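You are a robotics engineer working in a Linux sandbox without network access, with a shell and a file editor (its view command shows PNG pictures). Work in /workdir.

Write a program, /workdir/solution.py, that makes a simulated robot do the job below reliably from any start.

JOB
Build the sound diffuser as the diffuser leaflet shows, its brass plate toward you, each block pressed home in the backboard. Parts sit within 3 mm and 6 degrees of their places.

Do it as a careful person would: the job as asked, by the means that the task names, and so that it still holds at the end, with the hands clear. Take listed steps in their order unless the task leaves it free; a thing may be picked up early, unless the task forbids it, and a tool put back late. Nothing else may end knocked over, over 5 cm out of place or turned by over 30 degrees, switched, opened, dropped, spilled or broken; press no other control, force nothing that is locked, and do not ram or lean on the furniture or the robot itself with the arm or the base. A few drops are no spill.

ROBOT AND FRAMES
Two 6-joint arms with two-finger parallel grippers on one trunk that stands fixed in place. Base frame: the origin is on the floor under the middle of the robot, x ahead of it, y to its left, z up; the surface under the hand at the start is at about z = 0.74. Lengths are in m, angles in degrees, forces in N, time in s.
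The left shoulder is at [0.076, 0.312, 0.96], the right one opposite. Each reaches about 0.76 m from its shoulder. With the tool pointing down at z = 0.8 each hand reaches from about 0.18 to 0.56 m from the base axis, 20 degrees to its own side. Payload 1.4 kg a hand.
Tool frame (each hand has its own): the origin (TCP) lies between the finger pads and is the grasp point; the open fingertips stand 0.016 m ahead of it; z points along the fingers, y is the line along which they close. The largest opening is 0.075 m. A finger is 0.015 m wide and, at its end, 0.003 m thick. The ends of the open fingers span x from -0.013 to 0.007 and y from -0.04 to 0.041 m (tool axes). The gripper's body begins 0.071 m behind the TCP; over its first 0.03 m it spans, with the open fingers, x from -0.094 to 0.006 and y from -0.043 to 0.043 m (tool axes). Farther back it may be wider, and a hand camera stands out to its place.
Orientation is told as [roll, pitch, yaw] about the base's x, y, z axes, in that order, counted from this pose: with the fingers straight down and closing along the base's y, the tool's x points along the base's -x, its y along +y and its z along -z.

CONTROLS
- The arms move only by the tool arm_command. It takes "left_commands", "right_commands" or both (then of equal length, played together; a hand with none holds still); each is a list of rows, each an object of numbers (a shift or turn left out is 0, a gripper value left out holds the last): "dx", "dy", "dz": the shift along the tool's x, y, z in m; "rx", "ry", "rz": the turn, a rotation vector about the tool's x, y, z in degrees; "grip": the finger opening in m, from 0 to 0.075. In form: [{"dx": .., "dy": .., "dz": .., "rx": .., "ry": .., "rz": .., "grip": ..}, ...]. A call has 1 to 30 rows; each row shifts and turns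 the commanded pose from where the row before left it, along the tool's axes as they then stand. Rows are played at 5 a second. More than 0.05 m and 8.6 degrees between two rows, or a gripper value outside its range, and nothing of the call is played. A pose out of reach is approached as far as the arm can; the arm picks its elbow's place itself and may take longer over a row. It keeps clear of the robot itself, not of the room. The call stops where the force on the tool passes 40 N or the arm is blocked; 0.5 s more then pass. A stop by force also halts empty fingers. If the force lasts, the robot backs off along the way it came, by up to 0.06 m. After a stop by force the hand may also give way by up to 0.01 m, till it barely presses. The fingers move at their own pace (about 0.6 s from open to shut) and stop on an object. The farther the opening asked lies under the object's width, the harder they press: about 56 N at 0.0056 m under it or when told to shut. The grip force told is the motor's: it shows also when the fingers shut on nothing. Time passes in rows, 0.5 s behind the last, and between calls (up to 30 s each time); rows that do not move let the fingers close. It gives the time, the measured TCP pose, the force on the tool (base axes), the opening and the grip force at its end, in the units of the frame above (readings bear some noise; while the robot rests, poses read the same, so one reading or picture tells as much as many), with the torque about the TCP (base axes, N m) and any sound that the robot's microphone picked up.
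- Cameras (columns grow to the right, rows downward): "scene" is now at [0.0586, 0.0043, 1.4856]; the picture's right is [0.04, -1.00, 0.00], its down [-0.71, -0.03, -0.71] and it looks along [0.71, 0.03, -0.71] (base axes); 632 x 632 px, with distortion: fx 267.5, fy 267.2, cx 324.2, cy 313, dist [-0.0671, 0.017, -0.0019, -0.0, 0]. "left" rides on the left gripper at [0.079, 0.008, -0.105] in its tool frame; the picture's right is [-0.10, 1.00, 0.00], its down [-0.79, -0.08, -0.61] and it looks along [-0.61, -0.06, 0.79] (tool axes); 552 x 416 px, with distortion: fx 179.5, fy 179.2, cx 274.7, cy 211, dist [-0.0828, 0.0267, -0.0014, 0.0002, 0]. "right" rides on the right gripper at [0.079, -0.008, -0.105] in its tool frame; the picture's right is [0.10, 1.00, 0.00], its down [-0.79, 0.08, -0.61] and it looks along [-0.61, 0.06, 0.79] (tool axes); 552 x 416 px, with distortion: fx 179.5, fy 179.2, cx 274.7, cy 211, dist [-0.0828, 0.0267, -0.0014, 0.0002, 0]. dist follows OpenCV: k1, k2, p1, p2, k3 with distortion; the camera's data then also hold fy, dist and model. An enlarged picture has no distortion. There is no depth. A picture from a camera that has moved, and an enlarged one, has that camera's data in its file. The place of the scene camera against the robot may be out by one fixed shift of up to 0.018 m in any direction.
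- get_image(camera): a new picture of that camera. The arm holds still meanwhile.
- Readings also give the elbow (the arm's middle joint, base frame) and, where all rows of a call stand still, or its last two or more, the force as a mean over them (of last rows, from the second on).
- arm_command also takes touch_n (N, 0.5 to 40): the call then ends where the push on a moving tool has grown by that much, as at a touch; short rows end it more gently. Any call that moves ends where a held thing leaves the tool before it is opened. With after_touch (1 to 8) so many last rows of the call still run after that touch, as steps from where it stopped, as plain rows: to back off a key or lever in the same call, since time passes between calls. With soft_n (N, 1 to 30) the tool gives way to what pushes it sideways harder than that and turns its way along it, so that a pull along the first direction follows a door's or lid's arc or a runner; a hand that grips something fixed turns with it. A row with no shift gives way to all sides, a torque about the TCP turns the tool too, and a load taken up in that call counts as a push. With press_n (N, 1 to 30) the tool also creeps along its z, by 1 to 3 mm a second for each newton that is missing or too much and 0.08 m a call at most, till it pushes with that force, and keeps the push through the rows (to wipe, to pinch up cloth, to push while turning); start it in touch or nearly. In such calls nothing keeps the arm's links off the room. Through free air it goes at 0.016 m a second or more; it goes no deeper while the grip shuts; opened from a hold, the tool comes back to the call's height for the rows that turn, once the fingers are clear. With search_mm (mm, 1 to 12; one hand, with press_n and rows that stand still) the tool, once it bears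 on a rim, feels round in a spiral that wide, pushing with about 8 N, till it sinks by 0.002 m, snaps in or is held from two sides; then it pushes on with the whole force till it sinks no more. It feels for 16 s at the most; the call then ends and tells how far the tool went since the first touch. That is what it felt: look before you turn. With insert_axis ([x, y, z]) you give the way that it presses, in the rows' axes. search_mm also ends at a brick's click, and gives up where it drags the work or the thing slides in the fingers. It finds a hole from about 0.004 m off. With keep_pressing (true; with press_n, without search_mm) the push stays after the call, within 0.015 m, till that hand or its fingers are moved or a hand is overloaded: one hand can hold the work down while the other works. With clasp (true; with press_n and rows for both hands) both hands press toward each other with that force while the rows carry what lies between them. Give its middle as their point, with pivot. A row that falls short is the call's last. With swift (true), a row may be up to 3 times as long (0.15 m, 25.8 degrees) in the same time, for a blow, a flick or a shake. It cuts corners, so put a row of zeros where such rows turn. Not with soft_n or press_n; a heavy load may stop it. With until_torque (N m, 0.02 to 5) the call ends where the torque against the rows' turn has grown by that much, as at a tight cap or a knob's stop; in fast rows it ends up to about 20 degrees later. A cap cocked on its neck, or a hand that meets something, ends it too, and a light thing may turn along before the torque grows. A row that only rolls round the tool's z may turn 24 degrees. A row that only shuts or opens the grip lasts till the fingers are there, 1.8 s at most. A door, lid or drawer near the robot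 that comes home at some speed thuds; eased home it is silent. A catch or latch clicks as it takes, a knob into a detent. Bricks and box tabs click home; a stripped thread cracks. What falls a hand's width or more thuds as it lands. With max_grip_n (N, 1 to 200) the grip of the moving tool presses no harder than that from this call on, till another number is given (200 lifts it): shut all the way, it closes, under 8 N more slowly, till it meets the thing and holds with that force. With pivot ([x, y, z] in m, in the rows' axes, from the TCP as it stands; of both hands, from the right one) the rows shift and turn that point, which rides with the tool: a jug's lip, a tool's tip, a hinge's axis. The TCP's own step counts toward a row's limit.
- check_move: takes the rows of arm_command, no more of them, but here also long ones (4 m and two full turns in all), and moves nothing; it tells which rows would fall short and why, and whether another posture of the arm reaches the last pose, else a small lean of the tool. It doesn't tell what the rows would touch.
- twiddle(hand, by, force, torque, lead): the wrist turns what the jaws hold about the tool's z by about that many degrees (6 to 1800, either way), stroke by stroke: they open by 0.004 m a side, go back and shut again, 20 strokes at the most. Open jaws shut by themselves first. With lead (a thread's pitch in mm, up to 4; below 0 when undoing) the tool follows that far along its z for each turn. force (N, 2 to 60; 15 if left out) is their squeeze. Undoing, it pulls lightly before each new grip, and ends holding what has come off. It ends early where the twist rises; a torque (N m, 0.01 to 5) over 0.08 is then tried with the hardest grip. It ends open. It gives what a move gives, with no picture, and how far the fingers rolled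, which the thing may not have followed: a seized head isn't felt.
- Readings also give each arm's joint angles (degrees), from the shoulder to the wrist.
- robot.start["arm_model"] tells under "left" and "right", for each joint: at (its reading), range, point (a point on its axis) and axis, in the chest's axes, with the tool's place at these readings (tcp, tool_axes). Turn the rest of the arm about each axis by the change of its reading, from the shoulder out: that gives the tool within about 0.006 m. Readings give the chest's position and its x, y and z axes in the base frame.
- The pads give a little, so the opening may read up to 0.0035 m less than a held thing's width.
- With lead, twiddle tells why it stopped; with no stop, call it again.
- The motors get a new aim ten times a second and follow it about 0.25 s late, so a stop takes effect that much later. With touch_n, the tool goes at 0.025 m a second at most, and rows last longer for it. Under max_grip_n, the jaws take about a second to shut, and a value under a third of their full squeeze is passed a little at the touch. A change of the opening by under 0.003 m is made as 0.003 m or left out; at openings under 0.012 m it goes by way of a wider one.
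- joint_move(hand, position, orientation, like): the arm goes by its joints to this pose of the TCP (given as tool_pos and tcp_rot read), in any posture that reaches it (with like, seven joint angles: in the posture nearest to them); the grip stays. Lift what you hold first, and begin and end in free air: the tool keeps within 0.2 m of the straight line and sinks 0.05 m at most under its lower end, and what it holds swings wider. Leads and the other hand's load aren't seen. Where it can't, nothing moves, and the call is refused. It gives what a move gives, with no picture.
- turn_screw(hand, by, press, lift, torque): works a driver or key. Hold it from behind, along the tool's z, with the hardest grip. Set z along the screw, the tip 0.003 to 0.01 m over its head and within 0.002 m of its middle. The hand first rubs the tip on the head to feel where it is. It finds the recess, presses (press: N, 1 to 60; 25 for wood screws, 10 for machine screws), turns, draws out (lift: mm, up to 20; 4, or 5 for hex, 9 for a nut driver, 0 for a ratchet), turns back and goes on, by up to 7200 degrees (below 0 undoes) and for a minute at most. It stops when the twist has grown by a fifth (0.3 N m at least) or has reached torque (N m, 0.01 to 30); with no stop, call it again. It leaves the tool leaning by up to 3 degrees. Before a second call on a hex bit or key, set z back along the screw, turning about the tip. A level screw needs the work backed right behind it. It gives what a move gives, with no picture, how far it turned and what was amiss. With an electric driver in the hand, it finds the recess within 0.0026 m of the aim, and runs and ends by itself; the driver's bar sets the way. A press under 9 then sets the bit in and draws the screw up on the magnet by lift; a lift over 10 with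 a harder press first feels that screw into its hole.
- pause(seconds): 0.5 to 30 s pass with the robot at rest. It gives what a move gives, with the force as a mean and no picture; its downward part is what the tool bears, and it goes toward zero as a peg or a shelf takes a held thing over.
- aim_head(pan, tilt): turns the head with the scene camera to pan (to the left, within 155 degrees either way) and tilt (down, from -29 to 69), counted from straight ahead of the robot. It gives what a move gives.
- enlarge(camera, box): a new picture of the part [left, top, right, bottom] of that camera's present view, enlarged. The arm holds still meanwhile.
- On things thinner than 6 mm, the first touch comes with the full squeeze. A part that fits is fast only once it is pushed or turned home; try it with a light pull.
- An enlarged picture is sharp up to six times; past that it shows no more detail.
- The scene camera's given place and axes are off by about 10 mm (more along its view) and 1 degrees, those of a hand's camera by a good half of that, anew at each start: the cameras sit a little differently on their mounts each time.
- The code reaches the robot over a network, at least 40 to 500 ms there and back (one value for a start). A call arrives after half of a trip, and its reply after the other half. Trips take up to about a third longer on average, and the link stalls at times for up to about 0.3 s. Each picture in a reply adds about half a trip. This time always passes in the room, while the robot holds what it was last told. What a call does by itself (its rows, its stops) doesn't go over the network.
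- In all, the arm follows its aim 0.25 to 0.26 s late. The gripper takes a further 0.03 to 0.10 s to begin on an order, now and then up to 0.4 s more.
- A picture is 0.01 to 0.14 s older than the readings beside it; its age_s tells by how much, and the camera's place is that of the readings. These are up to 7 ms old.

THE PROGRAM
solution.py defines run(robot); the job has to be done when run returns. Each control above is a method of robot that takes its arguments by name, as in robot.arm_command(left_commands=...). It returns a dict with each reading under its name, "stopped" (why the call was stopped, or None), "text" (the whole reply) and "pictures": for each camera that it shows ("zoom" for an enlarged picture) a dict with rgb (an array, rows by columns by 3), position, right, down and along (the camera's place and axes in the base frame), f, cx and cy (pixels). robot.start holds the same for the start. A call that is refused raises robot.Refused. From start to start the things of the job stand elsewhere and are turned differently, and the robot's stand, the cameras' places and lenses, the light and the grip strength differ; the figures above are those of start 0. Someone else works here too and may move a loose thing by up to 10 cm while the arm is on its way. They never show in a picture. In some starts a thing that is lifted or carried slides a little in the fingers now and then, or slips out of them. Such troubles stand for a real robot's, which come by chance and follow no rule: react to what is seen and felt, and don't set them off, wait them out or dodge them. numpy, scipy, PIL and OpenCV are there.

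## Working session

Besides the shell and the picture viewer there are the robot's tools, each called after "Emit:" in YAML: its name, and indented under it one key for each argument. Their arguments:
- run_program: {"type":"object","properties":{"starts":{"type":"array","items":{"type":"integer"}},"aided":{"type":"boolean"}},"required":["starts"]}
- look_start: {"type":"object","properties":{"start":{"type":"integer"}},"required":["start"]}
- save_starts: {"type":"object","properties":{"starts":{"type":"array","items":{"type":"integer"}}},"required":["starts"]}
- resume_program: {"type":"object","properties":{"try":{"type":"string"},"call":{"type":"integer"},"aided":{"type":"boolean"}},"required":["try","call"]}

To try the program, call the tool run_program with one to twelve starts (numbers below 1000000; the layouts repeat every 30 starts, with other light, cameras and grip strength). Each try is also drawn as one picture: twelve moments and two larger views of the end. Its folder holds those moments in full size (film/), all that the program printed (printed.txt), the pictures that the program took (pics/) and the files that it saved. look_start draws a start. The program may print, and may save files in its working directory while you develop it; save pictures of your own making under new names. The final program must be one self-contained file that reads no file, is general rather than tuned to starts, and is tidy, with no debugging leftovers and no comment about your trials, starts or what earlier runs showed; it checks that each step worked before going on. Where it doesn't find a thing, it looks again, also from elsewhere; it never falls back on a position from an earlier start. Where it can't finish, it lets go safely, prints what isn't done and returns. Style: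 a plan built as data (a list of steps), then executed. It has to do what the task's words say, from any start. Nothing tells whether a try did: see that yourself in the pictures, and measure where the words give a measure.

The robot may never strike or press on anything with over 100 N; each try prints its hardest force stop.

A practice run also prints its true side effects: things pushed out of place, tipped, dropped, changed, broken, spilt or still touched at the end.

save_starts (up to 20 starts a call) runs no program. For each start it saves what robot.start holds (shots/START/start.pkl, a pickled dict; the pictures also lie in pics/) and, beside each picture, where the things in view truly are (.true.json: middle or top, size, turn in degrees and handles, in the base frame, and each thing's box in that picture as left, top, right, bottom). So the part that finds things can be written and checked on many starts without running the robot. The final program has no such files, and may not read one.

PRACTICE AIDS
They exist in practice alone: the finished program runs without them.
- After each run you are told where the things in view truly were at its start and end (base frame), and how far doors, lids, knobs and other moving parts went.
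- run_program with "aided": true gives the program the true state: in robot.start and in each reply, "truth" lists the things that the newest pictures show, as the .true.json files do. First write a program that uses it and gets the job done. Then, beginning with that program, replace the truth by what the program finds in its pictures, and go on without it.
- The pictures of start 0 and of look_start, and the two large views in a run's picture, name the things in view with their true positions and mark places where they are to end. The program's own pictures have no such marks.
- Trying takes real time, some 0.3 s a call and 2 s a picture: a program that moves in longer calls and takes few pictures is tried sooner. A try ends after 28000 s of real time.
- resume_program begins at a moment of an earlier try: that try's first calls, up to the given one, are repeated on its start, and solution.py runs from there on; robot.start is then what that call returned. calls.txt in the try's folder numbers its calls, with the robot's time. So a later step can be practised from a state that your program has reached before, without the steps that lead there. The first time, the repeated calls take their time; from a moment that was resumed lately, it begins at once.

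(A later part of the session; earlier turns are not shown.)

```bash
cd /workdir; cat dev/p5_arm.py dev/p6_plan.py
```

```text
# ---------------------------------------------------------------- the arms

JOINTS = [0, 1, 3, 4, 5, 6]
ELBOW = 2
STIFFNESS = np.array([80, 80, 80, 10, 10, 10.0])
# How far friction makes each joint trail its aim, on the way up and on the way down.
LAG = np.radians([[0.31, 1.27, 0.82, 0.98, 0.65, 0.61], [0.31, 1.43, 1.21, 0.93, 0.55, 0.56]])
HAND_BOX = [110, 45, 440, 294]
TIP_BOX = [185, 135, 365, 271]
REST = {"dz": 0.0}
MOST_ROWS = 30


def leaning(position, tilt, yaw=0.0):
    """A tool pose with the fingers pointing down and, by tilt degrees, away from the robot."""
    return Pose(turn(yaw * Z) @ turn(-np.radians(tilt) * Y) @ FINGERS_DOWN, np.array(position, float))


class Kinematics:
    """An arm's joints. Each method works on many postures or poses at once."""

    def __init__(self, model, chest):
        self.rest = np.radians(model["at"])[JOINTS]
        self.limits = np.radians(model["range"])[JOINTS]
        self.points = np.array(model["point"])[JOINTS] + chest
        self.axes = np.array(model["axis"])[JOINTS]
        self.axes /= np.linalg.norm(self.axes, axis=1, keepdims=True)
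        self.crosses = np.cross(np.eye(3), self.axes[:, None])
        self.tool = Pose(Rotation.from_matrix(np.array(model["tool_axes"]).T).as_matrix(), model["tcp"] + chest)

    def forward(self, angles):
        """The tool's axes, its position and its Jacobian."""
        change = (angles - self.rest)[..., None, None]
        turns = np.eye(3) + np.sin(change) * self.crosses + (1 - np.cos(change)) * (self.crosses @ self.crosses)
        R, p = np.tile(np.eye(3), (len(angles), 1, 1)), np.zeros((len(angles), 3))
        axes, points = np.zeros((2, len(angles), len(JOINTS), 3))
        for joint, (axis, point) in enumerate(zip(self.axes, self.points)):
            axes[:, joint], points[:, joint] = R @ axis, R @ point + p
            R = R @ turns[:, joint]
            p = points[:, joint] - R @ point
        p = R @ self.tool.p + p
        return R @ self.tool.R, p, np.concatenate([np.cross(axes, p[:, None] - points), axes], 2).transpose(0, 2, 1)

    def pose(self, angles):
        R, p, _ = self.forward(angles[None])
        return Pose(R[0], p[0])

    def inverse(self, poses, seed=np.radians([15.0, 45, 70, 40, 90, 15])):
        """Joint angles for the poses, and whether they reach them."""
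        wanted_R, wanted_p = np.array([pose.R for pose in poses]), np.array([pose.p for pose in poses])
        angles, scale = np.tile(seed, (len(poses), 1)), np.array([1, 1, 1, 0.2, 0.2, 0.2])
        for _ in range(25):
            R, p, jacobian = self.forward(angles)
            miss = np.c_[wanted_p - p, turn_vector(wanted_R @ R.transpose(0, 2, 1))] * scale
            reached = np.linalg.norm(miss, axis=1) < 5e-6
            if reached.all():
                break
            slope = (jacobian * scale[:, None]).transpose(0, 2, 1)
            step = np.linalg.solve(slope @ slope.transpose(0, 2, 1) + 2e-6 * np.eye(6), slope @ miss[..., None])[..., 0]
            angles = np.clip(angles + step / np.maximum(np.abs(step).max(axis=1, keepdims=True) / 0.3, 1),
                             *self.limits.T)
        return angles, reached


class Arm:
    """Moves one tool to true poses: it allows for the joints' friction and for what the readings are off by."""

    def __init__(self, link, hand):
        self.link, self.hand, self.side = link, hand, 1 if hand == "left" else -1
        start = link.robot.start
        self.kinematics = Kinematics(start["arm_model"][hand], np.array(start["chest position"]))
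        self.aim, self.aim_checks = self.read, np.full(len(JOINTS), 4.0)
        self.given_mount = self.read.inverse() @ camera_pose(start["pictures"][hand])
        self.mount = self.given_mount
        self.error, self.sightings = np.zeros(6), []
        self.held = None
        self.free = True

    def reading(self, name):
        return np.array(self.link.readings[f"{self.hand}_{name}"], float)

    @property
    def read(self):
        angles = Rotation.from_euler("xyz", self.reading("tcp_rot"), degrees=True)
        return Pose(angles.as_matrix() @ FINGERS_DOWN, self.reading("tool_pos"))

    @property
    def tool(self):
        return self.read.nudged(self.error)

    @property
    def gap(self):
        return float(self.reading("finger_gap"))

    @property
    def angles(self):
        return self.kinematics.inverse([self.read], np.radians(self.reading("joint angles"))[JOINTS])[0][0]

    @property
    def grips_block(self):
        return abs(self.gap - SIDE) < 0.005 and self.reading("finger_force") > 10

    def load(self, tool=None):
        """The held block where it is, or would be with the tool at that pose."""
        return Block(self.held.kind, (tool or self.tool) @ self.held.pose)

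    def error_at(self, position):
        """The readings' error as earlier sightings near that position showed it, the recent ones first."""
        if not self.sightings:
            return self.error
        places, errors = (np.array(column) for column in zip(*self.sightings))
        weights = 0.9 ** np.arange(len(places))[::-1] / (np.sum((places - position) ** 2, axis=1) + 0.02 ** 2) ** 2
        return weights @ errors / weights.sum()

    def note_sighting(self, read, tool):
        self.error = read.twist_to(tool)
        if self.free:
            self.sightings.append((tool.p, self.error))

    def strain(self, poses):
        """How hard each pose is to reach: 0 with the elbow well bent, infinite out of reach."""
        angles, reached = self.kinematics.inverse([pose.nudged(-self.error_at(pose.p)) for pose in poses])
        room = np.degrees(np.minimum(angles - self.kinematics.limits[:, 0], self.kinematics.limits[:, 1] - angles))
        bend = np.degrees(angles[:, ELBOW])
        return np.where(reached & (room.min(axis=1) > 4) & (bend > 36), (np.maximum(68 - bend, 0) / 16) ** 2, np.inf)

    def reaches(self, poses):
        return self.kinematics.inverse([pose.nudged(-self.error_at(pose.p)) for pose in poses])[1].all()

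    def rows_to(self, angles, step):
        """The rows that take the aim to the pose that belongs to these joint angles."""
        twist = self.aim.twist_to(self.kinematics.pose(angles))
        count = int(max(np.linalg.norm(twist[:3]) / step, np.linalg.norm(twist[3:]) / np.radians(7.0))) + 1
        rows = []
        for _ in range(count):
            local = np.r_[twist[:3] @ self.aim.R, np.degrees(twist[3:] @ self.aim.R)] / count
            rows.append(dict(zip(("dx", "dy", "dz", "rx", "ry", "rz"), local.tolist())))
            self.aim = self.aim.nudged(twist / count)
        return rows

    def move(self, *poses, step=0.03, rests=1, grip=None, free=True, force=np.zeros(3)):
        """Goes through the poses in straight lines; each joint is led by its lag and by what the load bends it.

        A move in free air also shows where the motors truly aim. Any other may end in touch, and bear on what it
        touches with the force.
        """
        if free and not self.free:
            self.error = self.error_at(self.tool.p)
        self.free = free
        angles = self.angles
        aimed = self.kinematics.inverse([self.aim], angles)[0][0]
        postures, reached = self.kinematics.inverse([pose.nudged(-self.error) for pose in poses], angles)
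        if not reached[-1]:
            raise Trouble(f"the {self.hand} arm does not reach {poses[-1].p.round(3)}")
        weight = WEIGHT_PER_HEIGHT * (self.held.height + TENON / 2) if self.held else 0
        bends = (force + weight * Z) @ self.kinematics.forward(postures)[2][:, :3] / STIFFNESS
        rows = []
        for wanted, bend in zip(postures, bends):
            way = wanted - angles
            moving = np.abs(way) > np.radians([0.03, 0.08, 0.08, 0.08, 0.08, 0.15])
            aimed = bend + np.where(moving, wanted + np.where(way > 0, LAG[0], -LAG[1]),
                                    angles + 0.6 * (aimed - bend - angles))
            rows += self.rows_to(aimed, step)
            angles = wanted
        if grip is not None:
            rows[0]["grip"] = grip
        self.link.play(self, rows + [REST] * rests)
        if free and rests:
            self.aim_checks = np.minimum(self.aim_checks + moving, 10)
            trusted = np.radians(0.4 + 2 / np.maximum(self.aim_checks, 1) ** 2)
            miss = np.clip(self.angles - wanted, -trusted, trusted)
            self.aim = self.kinematics.pose(aimed + moving * miss / (self.aim_checks + 0.2))

    def push(self, point, *forces, step=0.015, rests=1):
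        """Bears on what it touches at the point with each force in turn, by aiming the soft joints beyond it."""
        self.free = False
        angles = self.angles
        jacobian = self.kinematics.forward(angles[None])[2][0]
        rows = []
        for force in forces:
            bend = jacobian.T @ np.r_[force, np.cross(point - self.tool.p, force)] / STIFFNESS
            lead = LAG.mean(axis=0) * np.tanh(bend / np.radians(0.3)) + (LAG[0] - LAG[1]) / 2
            rows += self.rows_to(angles + bend + lead, step)
        self.link.play(self, rows + [REST] * rests, may_stall=True)

    def relax(self):
        self.push(self.tool.p, np.zeros(3), step=0.03, rests=0)

    def set_grip(self, gap):
        self.link.play(self, [{"grip": gap}])

    def view(self, box=HAND_BOX):
        """A picture from the hand, and the tool's pose as read when it was taken."""
        picture = self.link.picture(self.hand, box)
        read = camera_pose(picture) @ self.given_mount.inverse()
        return View(picture, read.nudged(self.error), self.mount), read


class Link:
    """The robot with its two arms, its newest readings, and whether it has heard a block snap home."""

    def __init__(self, robot):
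        self.robot, self.readings, self.snapped = robot, robot.start, False
        self.arms = [Arm(self, "left"), Arm(self, "right")]

    def call(self, control, **arguments):
        try:
            reply = getattr(self.robot, control)(**arguments)
        except self.robot.Refused as refusal:
            raise Trouble(f"the robot refused {control}: {refusal}") from refusal
        self.snapped |= "snap" in reply["text"]
        return reply

    def picture(self, camera, box):
        return self.call("enlarge", camera=camera, box=box)["pictures"]["zoom"]

    def play(self, arm, rows, may_stall=False):
        """Plays the rows. A stop makes the robot aim both arms at about where they then are."""
        for first in range(0, len(rows), MOST_ROWS):
            self.readings = self.call("arm_command", **{arm.hand + "_commands": rows[first:first + MOST_ROWS]})
            if self.readings["stopped"]:
                for each in self.arms:
                    each.aim = each.read
                arm.aim_checks = np.zeros(len(JOINTS))
                if not may_stall:
                    raise Trouble(f"the {arm.hand} arm was {self.readings['stopped'].split(';')[0]}")
                return


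# ---------------------------------------------------------------- room to move

OPEN = 0.052
CLEAR = 0.014
TILTS = (20, 25, 30, 35, 40, 45, 50, 55)


def skin(sections, step):
    """Points on the surface of a solid that is given as rectangular sections along z."""
    points = []
    for near, far in zip(sections, sections[1:]):
        for z, x0, y0, x1, y1 in np.linspace(near, far, int(abs(far[0] - near[0]) / step) + 2):
            xs, ys = (np.linspace(a, b, int((b - a) / step) + 2) for a, b in ((x0, x1), (y0, y1)))
            points += [(x, y, z) for x in xs for y in (y0, y1)] + [(x, y, z) for x in (x0, x1) for y in ys[1:-1]]
    return np.array(points)


@functools.lru_cache
def gripper_points(gap, side):
    """Points on the gripper and its camera, in the tool's axes."""
    left, right, body = gripper_parts(gap)
    camera = np.array([[-0.097, 0.086, -0.014, 0.091, 0.014], [-0.1145, 0.068, -0.014, 0.104, 0.014],
                       [-0.132, 0.081, -0.014, 0.087, 0.014]])
    stalk = np.array([[-0.112, 0.0, -0.008, 0.075, 0.008], [-0.13, 0.0, -0.008, 0.075, 0.008]])
    return np.vstack([skin(left, 0.006), skin(right, 0.006), skin(body, 0.02),
                      np.vstack([skin(camera, 0.007), skin(stalk, 0.012)]) + side * 0.008 * Y])


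def block_points(block):
    return np.vstack([box.pose.apply(skin(np.array([[z, *box.low[:2], *box.high[:2]] for z in (box.low[2], box.high[2])]),
                                          0.01)) for box in block.boxes()])


class Relief:
    """How high the things on the table stand at each spot, each of them grown by a margin."""

    ORIGIN, STEP, SHAPE = np.array([0.1, -0.7]), 0.001, (800, 1400)

    def __init__(self, boxes, margin):
        self.heights = np.full(self.SHAPE, TABLE_Z + margin, np.float32)
        grown = [Box(box.pose, box.low - margin, box.high + margin).corners() for box in boxes]
        for corners in sorted(grown, key=lambda corners: corners[:, 2].max()):
            outline = cv2.convexHull(self.spots(corners)[:, ::-1].astype(np.int32))
            cv2.fillConvexPoly(self.heights, outline, float(corners[:, 2].max()))

    def spots(self, points):
        return np.round((points[..., :2] - self.ORIGIN) / self.STEP).astype(int)

    def lift(self, points):
        """How far the points have to be raised to be clear; negative where there is room to spare."""
        rows, columns = np.clip(self.spots(points), 0, np.array(self.SHAPE) - 1).T
        return float((self.heights[rows, columns] - points[:, 2]).max())


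def route(start, goal, points, relief, lowest=0.0):
    """Tool poses from the start up, over all that is in the way of the points, to a pose straight above the goal."""
    twist = start.twist_to(goal)
    count = int(max(np.linalg.norm(twist[:2]) / 0.008, np.linalg.norm(twist[3:]) / np.radians(3))) + 1
    poses = [start.nudged(twist * k / count) for k in range(count + 1)]
    heights = np.array([max(pose.p[2] + relief.lift(pose.apply(points)), lowest) for pose in poses])
    heights[[0, -1]] = np.maximum(heights[[0, -1]], [start.p[2], goal.p[2]])
    corners = [0]
    while corners[-1] < count:
        slopes = (heights[corners[-1] + 1:] - heights[corners[-1]]) / np.arange(1, count - corners[-1] + 1)
        corners.append(corners[-1] + 1 + np.nonzero(slopes > slopes.max() - 1e-5)[0][-1])
    heights = np.interp(np.arange(count + 1), corners, heights[corners])
    return [poses[k].shifted((heights[k] - poses[k].p[2]) * Z) for k in sorted({*corners, *range(0, count, 12)})]


def top_grips(kind):
    """Tool poses, in a block's axes, that hold it by its top; and what each costs, for upright and deep is best."""
    depths = (0.002, 0.010) if HEIGHTS[kind] > 0.03 else (0.002,)
    options = list(itertools.product(TILTS, depths))
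    return ([leaning([-0.005, 0, HEIGHTS[kind] - depth], tilt) for tilt, depth in options],
            np.array([((tilt - 20) / 10) ** 2 - 100 * depth for tilt, depth in options]))


def quarter_turns(pose, count):
    return pose @ upright(0, 0, 0, count * np.pi / 2)


class Room:
    """Rates tool poses among a set of obstacles."""

    MARGINS = ((0.005, 0.0), (0.003, 1.0), (0.001, 4.0), (-0.001, 12.0))

    def __init__(self, boxes):
        self.wide = Relief(boxes, CLEAR)
        self.tight = [Relief(boxes, margin) for margin, _ in self.MARGINS]

    def crowding(self, points):
        for relief, (_, cost) in zip(self.tight, self.MARGINS):
            if relief.lift(points) <= 0:
                return cost
        return np.inf

    def costs(self, arm, kind, pairs):
        """What it costs to bring the open tool straight down to a block and take that up, or the reverse.

        Each pair is the block's pose and the tool's pose in the block's axes.
        """
        gripper, body = gripper_points(OPEN, arm.side), block_points(Block(kind, IDENTITY))
        tools = [pose @ grip for pose, grip in pairs]
        costs = np.array([self.crowding(tool.apply(gripper)) for tool in tools])
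        fine = np.nonzero(np.isfinite(costs))[0]
        if len(fine):
            lifts = [max(self.wide.lift(np.vstack([tools[k].apply(gripper), pairs[k][0].apply(body)])), 0.03)
                     for k in fine]
            strain = arm.strain([tools[k] for k in fine] + [tools[k].shifted(z * Z) for k, z in zip(fine, lifts)])
            costs[fine] += strain[:len(fine)] + 0.5 * strain[len(fine):]
        return costs
```

```bash
cd /workdir; cat dev/p7_a_scene.py dev/p7_b_job.py
```

```text
# ---------------------------------------------------------------- what is where

WORK_MIDDLE = np.array([0.55, 0.0, FLOOR_Z])


class Scene:
    """The design and the things on the table, as the cameras have shown them."""

    def __init__(self, link):
        self.head, self.arms = Head(link), link.arms
        self.design, self.board, self.tray, self.leaflet, self.loose = {}, None, None, None, []
        self.reference = None

    def bodies(self, without=None):
        return [body for body in [self.board, self.tray] + self.loose if body and body is not without]

    def obstacles(self, without=None):
        return [box for body in self.bodies(without) for box in body.boxes()] + ([self.leaflet] if self.leaflet else [])

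    def lacking(self):
        """How many blocks of each kind the design needs beyond those that are seated, held or found."""
        known = list(self.board.seated.values()) + [block.kind for block in self.loose]
        known += [arm.held.kind for arm in self.arms if arm.held]
        return {kind: list(self.design.values()).count(kind) - known.count(kind) for kind in HEIGHTS}

    def read_leaflet(self):
        for pan, tilt in ((0, 55), (25, 45), (-25, 45)):
            self.head.aim(pan, tilt)
            view = self.head.view(WORK_MIDDLE @ turn(-np.radians(pan) * Z), 0.62)
            found = read_plan_view(view)
            if found:
                foot = ground_point(view, found[1][2:].mean(axis=0), TABLE_Z + 0.02)
                closer = read_plan_view(self.head.view(foot + 0.04 * Z, 0.16))
                if closer and closer[0] == found[0]:
                    self.design = closer[0]
                    self.leaflet = Box(upright(*foot, 0), np.array([0, -0.1, -0.02]), np.array([0.1, 0.3, 0.25]))
                    return self.head.aim(0, 55) if pan else None
        raise Trouble("the leaflet's view from above was not found")

    def find_board(self, view):
        board = Board(IDENTITY, self.design)
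        board.seated = self.board.seated if self.board else {}
        searches = [(WORK_MIDDLE + (BOARD[2] + 0.001) * Z, (0.2, 0.3), np.radians(yaws))
                    for yaws in (range(-12, 13, 4), range(-44, 45, 4))]
        if self.board:
            searches.insert(0, (self.board.pose.p, 0.012, [self.board.pose.yaw]))
        for middle, reach, yaws in searches:
            pose_search(view, board, [], [upright(*middle, yaw) for yaw in yaws], grid(reach, 0.004))
            rig = view.rig
            if support_of(fit(view, FIXED if self.board else spread(0, 0.012, 0, 0), [(board, spread(0.01, 0, 0, 2))],
                              lambda: solids_of([board]), narrowing(3))) > 0.6:
                self.board = board
                return
            view.rig = rig
        raise Trouble("the backboard was not found with its plate toward the robot")

    def find_tray(self, view):
        """Finds the tray round the backboard; the two together also tell how the head camera sits."""
        self.tray = Tray(IDENTITY)
        poses = [upright(*self.board.pose.p[:2], FLOOR_Z, self.board.pose.yaw + yaw) for yaw in np.radians(range(-12, 13))]
        pose_search(view, self.tray, solids_of([self.board]), poses, grid((0.1, 0.26), 0.004))
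        bodies = self.bodies()
        fit(view, spread(0.01, 0.012, 1, 0), [(body, spread(0.02, 0, 0, 3)) for body in bodies],
            lambda: solids_of(bodies), narrowing(3))
        self.head.note_sighting(view)

    def find_loose(self, view, hiding=()):
        places = self.tray.pose.p + grid(TRAY[:2] / 2 + 0.12, 0.004)
        places[:, 2] = self.tray.floor_under(places)
        self.loose += find_blocks(view, self.lacking(), self.bodies(), places, self.reference, hiding)

    def survey(self):
        """Finds the backboard and all loose blocks anew, with both hands out of the head's view."""
        view = self.head.view(WORK_MIDDLE, 0.62)
        self.find_board(view)
        self.loose = []
        if not self.tray:
            self.find_tray(view)
            self.reference = board_colour(view, self.board, solids_of(self.bodies()))
        self.find_loose(view)
        for side in (1, -1):
            if any(self.lacking().values()):
                self.find_loose(self.head.view(self.tray.pose.p + side * 0.24 * Y, 0.32))
        missing = [f"{count} {kind}" for kind, count in self.lacking().items() if count]
        if missing:
            print("Blocks not found:", ", ".join(missing))

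    def match(self, arm, view, wide):
        """Moves the view's rig and the loose blocks to where the picture shows them; tells how each body agrees."""
        bodies = [self.board] + self.loose
        starts, guess = [body.pose for body in bodies], view.rig

        def solids():
            held = [arm.load(view.rig)] if arm.held else []
            return solids_of(bodies + held) + gripper_solids(view.rig, arm.gap)

        tries = []
        for reach, rolls, count in ((2.5, (0,), 1), (11, (-6, -3, 0, 3, 6), 3))[wide:]:
            view.rig = guess
            for rig in swing_search(view, bodies, solids(), reach, rolls)[:count]:
                view.rig = rig
                results = fit(view, spread(0.012, 0.012, 3, 3), [(self.board, FIXED)] + [
                    (block, spread(0.002, 0, 0, 1.5)) for block in self.loose], solids, narrowing(10))
                tries.append((support_of(results), view.rig, [body.pose for body in bodies], results))
                for body, pose in zip(bodies, starts):
                    body.pose = pose
            support, view.rig, poses, results = max(tries, key=lambda entry: entry[0])
            if support > 0.62:
                break
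        if support < 0.5:
            view.rig = guess
            raise Trouble(f"the {arm.hand} hand's picture does not show the things where they were")
        for body, pose, (_, own) in zip(bodies, poses, results):
            if own > 0.5:
                body.pose = pose
        return dict(zip(bodies, results))

    def look(self, arm, target=None, wide=False):
        """Corrects the tool's pose, the things near it and the held block from a picture of the hand's camera."""
        view, read = arm.view()
        for body, (count, support) in self.match(arm, view, wide).items():
            if count >= 10 and support < 0.45 if body is target else count >= 20 and support < 0.35 and not body.doubted:
                body.doubted = True
                raise Trouble(f"the {body.name} is not where it was")
        arm.note_sighting(read, view.rig)
        if arm.held:
            around = solids_of([self.board] + self.loose) + gripper_solids(view.rig, arm.gap)
            pose, support = locate_held(view, arm.held, around)
            arm.held.doubted = support < 0.4
            if support > 0.5:
                arm.held.pose = pose


# ---------------------------------------------------------------- the job

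TRIES = 8
STIR = np.array([[-3, 0, -5], [0, 3, -5], [3, 0, -5], [0, -3, -5], [-3, 0, -5], [0, 0, -3.0]])
PRESS_FORCES = (20, 25, 30)
OVER_ALL = FLOOR_Z + TENON + max(HEIGHTS.values()) + 0.035


class Job:
    def __init__(self, robot):
        self.link = Link(robot)
        self.arms, self.scene = self.link.arms, Scene(self.link)

    @property
    def board(self):
        return self.scene.board

    # ------------------------------------------------------------ moving about

    def travel(self, arm, goal, grip=None):
        """Takes the tool over everything to a pose above the goal; the empty hand stays high if it can."""
        points = gripper_points(round(max(arm.gap, grip or 0), 3), arm.side)
        if arm.held:
            points = np.vstack([points, block_points(arm.held)])
        relief = Relief(self.scene.obstacles(), CLEAR)
        for lowest in (0.0,) if arm.held else (OVER_ALL, 0.0):
            poses = route(arm.tool, goal, points, relief, lowest)
            if arm.reaches(poses[1:]) and (not lowest or np.isfinite(arm.strain(poses[-1:])).all()):
                if poses[0].p[2] > arm.tool.p[2] + 0.004:
                    arm.move(poses[0], step=0.025, rests=0)
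                arm.error = arm.error_at(poses[-1].p)
                return arm.move(*poses[1:], step=0.025 if arm.held else 0.04, grip=grip)
        raise Trouble(f"the {arm.hand} hand has no way to {goal.p.round(3)}")

    def park(self, arm):
        goal = leaning([0.30, 0.40 * arm.side, 1.0], 25)
        if np.linalg.norm(arm.tool.p - goal.p) > 0.03:
            self.travel(arm, goal)

    def clear_view(self):
        for arm in sorted(self.arms, key=lambda arm: -arm.tool.p[0]):
            self.park(arm)

    def calibrate(self, arm):
        """Finds how the camera sits on the hand and what the hand's readings are off by."""
        front = self.scene.tray.pose.p[0] - TRAY[0] / 2
        for back, aside in ((0.15, 0.22), (0.18, 0.28), (0.2, 0.16)):
            self.travel(arm, leaning([front - back, aside * arm.side, OVER_ALL], 0), grip=0.075)
            arm.mount = arm.given_mount
            mount = mount_from_fingertips(arm.view(TIP_BOX)[0], arm.gap)
            if mount:
                arm.mount = mount
                self.travel(arm, leaning([front - 0.05, self.board.pose.p[1] + 0.17 * arm.side, OVER_ALL + 0.03], 10))
                self.scene.look(arm, wide=True)
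                return self.park(arm)
        raise Trouble(f"the {arm.hand} fingertips were not found in the hand's picture")

    # ------------------------------------------------------------ choosing a block and a hand

    def way_is_open(self, arm, block, grip, start, goal):
        """Whether the arm can carry the block in that grip from the one pose to the other."""
        points = np.vstack([gripper_points(SIDE, arm.side), block_points(Block(block.kind, grip.inverse()))])
        way = route(start @ grip, goal @ grip, points, Relief(self.scene.obstacles(block), CLEAR + 0.005))
        return np.isfinite(arm.strain(way)).all()

    def choose(self, kind, cell):
        """The arm, the block and the grip for the cell, such that the other cells of this kind can be served too."""
        scene, board = self.scene, self.board
        cells = [other for other, wanted in scene.design.items() if wanted == kind and other not in board.seated]
        blocks = [block for block in scene.loose if block.kind == kind and block.standing]
        blocks = [block for block in blocks if np.linalg.norm(block.pose.p - board.seat(cell).p) < 0.02] or blocks
        if not blocks:
            return None
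        grips, grip_costs = top_grips(kind)
        room = Room(scene.obstacles(without=blocks[0] if len(blocks) == 1 else None))
        place = np.array([room.costs(arm, kind, [(board.seat(other), grip) for other in cells for grip in grips])
                          for arm in self.arms]).reshape(2, len(cells), 1, 1, len(grips))
        pick = np.zeros((2, 1, len(blocks), 4, len(grips)))
        for k, block in enumerate(blocks):
            room = Room(scene.obstacles(without=block))
            poses = [quarter_turns(block.pose, count) for count in range(4)]
            for a, arm in enumerate(self.arms):
                pick[a, 0, k] = room.costs(arm, kind, list(itertools.product(poses, grips))).reshape(4, -1)
            pick[:, 0, k] += np.array([[3 * pose.yaw ** 2] for pose in poses])
        costs = place + pick + grip_costs
        rows, columns = linear_sum_assignment(np.minimum(costs.min(axis=(0, 3, 4)), 100))
        matched = np.arange(len(blocks)) == dict(zip(rows, columns)).get(cells.index(cell))
        own = costs[:, cells.index(cell)] + 50 * ~matched[:, None, None]
        for flat in np.argsort(own, axis=None)[:np.isfinite(own).sum()]:
            a, k, count, g = np.unravel_index(flat, own.shape)
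            pose = quarter_turns(blocks[k].pose, count)
            if self.way_is_open(self.arms[a], blocks[k], grips[g], pose, board.seat(cell)):
                blocks[k].pose = pose
                return self.arms[a], blocks[k], grips[g]
        return None

    # ------------------------------------------------------------ taking a block and letting it go

    def pick(self, arm, block, grip):
        self.park(self.arms[arm is self.arms[0]])
        self.travel(arm, (block.pose @ grip).shifted(0.05 * Z), grip=OPEN)
        for height, step in ((0.028, 0.02), (0.001, 0.01)):
            self.scene.look(arm, target=block)
            arm.move((block.pose @ grip).shifted(height * Z), step=step)
        for _ in range(3):
            miss = arm.tool.p - (block.pose @ grip).p
            if abs(miss[2] - 0.0005) < 0.003 and np.abs(miss).max() < 0.004:
                break
            arm.move(block.pose @ grip, step=0.006)
        arm.set_grip(0.0)
        if not arm.grips_block:
            raise Trouble(f"the fingers did not close on the {block.name}")
        self.scene.loose.remove(block)
        arm.held, self.link.snapped = Block(block.kind, arm.tool.inverse() @ block.pose), False

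    def release(self, arm):
        """Opens the hand; gives the block that it held, where it now is."""
        block, arm.held = arm.load(), None
        arm.set_grip(OPEN)
        return block

    # ------------------------------------------------------------ seating a block

    def gates(self, cell):
        """The heights over the seat at which the block must be well aligned, each with the best offset there.

        These are the tops of the neighbours, and last the socket's rim. A push of the leaning tool drives the block
        outward, so the tenon is brought down on the near side of its socket.
        """
        tops = {}
        for step in ((1, 0), (-1, 0), (0, 1), (0, -1)):
            other = (cell[0] + step[0], cell[1] + step[1])
            if other in self.board.seated:
                tops[step] = HEIGHTS[self.board.seated[other]]
        gates = [(top, 0.0012 * sum(np.r_[step, 0] for step in tops if tops[step] >= top) - 0.0005 * X)
                 for top in sorted(set(tops.values()), reverse=True)]
        return gates + [(TENON, -0.0013 * X)]

    def grip_serves(self, arm, cell):
        """Whether the block, as it now lies in the fingers, can be brought home in the cell."""
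        grip = arm.held.pose.inverse()
        tool = self.board.seat(cell) @ grip
        return (arm.held.kind == self.scene.design[cell] and not arm.held.doubted
                and grip.p[2] < arm.held.height + 0.008 and arm.reaches([tool, tool.shifted(0.04 * Z)])
                and Relief(self.scene.obstacles(), -0.002).lift(tool.apply(gripper_points(SIDE, arm.side))) <= 0)

    def lower(self, arm, cell):
        """Brings the held block down between its neighbours until its tenon is in the socket."""
        def tool_for(offset):
            return self.board.seat(cell) @ Pose(np.eye(3), offset) @ arm.held.pose.inverse()

        def offset():
            return self.board.seat(cell).inverse().apply(arm.load().pose.p)

        if np.all(np.abs(offset()) < [0.005, 0.005, 0.003]):
            return
        gates = self.gates(cell)
        self.travel(arm, tool_for((gates[0][0] + 0.02) * Z))
        for _ in range(12 + 4 * len(gates)):
            if self.link.snapped:
                return
            if not arm.grips_block:
                raise Trouble(f"the {arm.held.name} slipped from the {arm.hand} hand")
            self.scene.look(arm, target=self.board)
            here = offset()
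            ahead = [(top, aside) for top, aside in gates if here[2] > top - 0.005]
            if not ahead:
                return
            if not self.grip_serves(arm, cell):
                raise Trouble(f"the {arm.held.name} has slid too far in the fingers")
            top, aside = ahead[0]
            if here[2] > top + 0.035:
                arm.move(tool_for(aside + (top + 0.022) * Z), step=0.015)
            elif here[2] > top + 0.010:
                arm.move(tool_for(aside + (top + 0.005) * Z), step=0.01)
            elif here[2] < top + 0.0015 or np.abs(here - aside)[:2].max() > 0.003:
                arm.move(arm.tool.shifted((top + 0.014 - here[2]) * Z), step=0.01)
                arm.move(tool_for(aside + (top + 0.005) * Z), step=0.008)
            else:
                arm.move(tool_for(aside + (top - 0.008) * Z), step=0.004, free=False)
                if top == TENON and offset()[2] > top - 0.005:
                    arm.push(arm.load().pose.p, *STIR)
        raise Trouble(f"the {arm.held.name} did not go into its socket")

    def press(self, arm):
        """Pushes the block down, a little harder each time, until it is heard to snap home."""
        way = 0.12 * unit((arm.tool.p - arm.kinematics.points[0]) * [1, 1, 0]) - Z
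        for force in PRESS_FORCES:
            arm.push(arm.load().pose.p, *np.outer([force, force, force, 4], way), step=0.022, rests=0)
            if self.link.snapped:
                break
        arm.relax()

    def fetch(self, kind, cell):
        """Gives the arm that holds a block for the cell."""
        for arm in self.arms:
            if arm.held:
                return arm
        choice = self.choose(kind, cell)
        if not choice:
            raise Trouble(f"no hand can bring a {kind} block to its socket")
        self.pick(*choice)
        return choice[0]

    def seat(self, kind, cell):
        if cell in self.board.seated:
            return
        arm = self.fetch(kind, cell)
        try:
            self.lower(arm, cell)
            self.press(arm)
        finally:
            if self.link.snapped:
                self.board.seated[cell] = kind
                self.release(arm)
        if arm.held:
            self.scene.loose.append(self.release(arm))
            raise Trouble(f"the {kind} block did not snap home")

    # ------------------------------------------------------------ working through a plan

    def regroup(self):
        """After a trouble: lets go of what is not properly held, draws back and looks at everything again."""
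        for arm in self.arms:
            if not (arm.held and arm.grips_block):
                arm.held = None
                arm.set_grip(0.075 if SIDE + 0.005 < arm.gap < OPEN - 0.002 else max(OPEN, min(arm.gap, 0.075)))
        self.clear_view()
        if self.board:
            self.scene.survey()

    def work_through(self, steps):
        for step in steps:
            for attempt in range(TRIES):
                try:
                    if attempt:
                        self.regroup()
                    step.action(*step.arguments)
                    break
                except Trouble as trouble:
                    print(f"{step.name}: {trouble}")
            else:
                return False
        return True


@dataclass
class Step:
    name: str
    action: object
    arguments: tuple = ()


def preparation(job):
    return [Step("Move the hands out of view", job.clear_view),
            Step("Read the leaflet", job.scene.read_leaflet),
            Step("Find the backboard and the blocks", job.scene.survey),
            *(Step(f"Calibrate the {arm.hand} hand", job.calibrate, (arm,)) for arm in job.arms)]


def assembly(job):
    """The leaflet's steps: kind by kind from the shortest up, and within a kind from the back row forward."""
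    design = job.scene.design
    return [*(Step(f"Seat the {kind} block of row {cell[0] + 1}, column {cell[1] + 1}", job.seat, (kind, cell))
              for kind in HEIGHTS for cell in sorted(design) if design[cell] == kind),
            Step("Move the hands clear", job.clear_view)]


def run(robot):
    job = Job(robot)
    if job.work_through(preparation(job)) and job.work_through(assembly(job)):
        print("The diffuser is built.")
```

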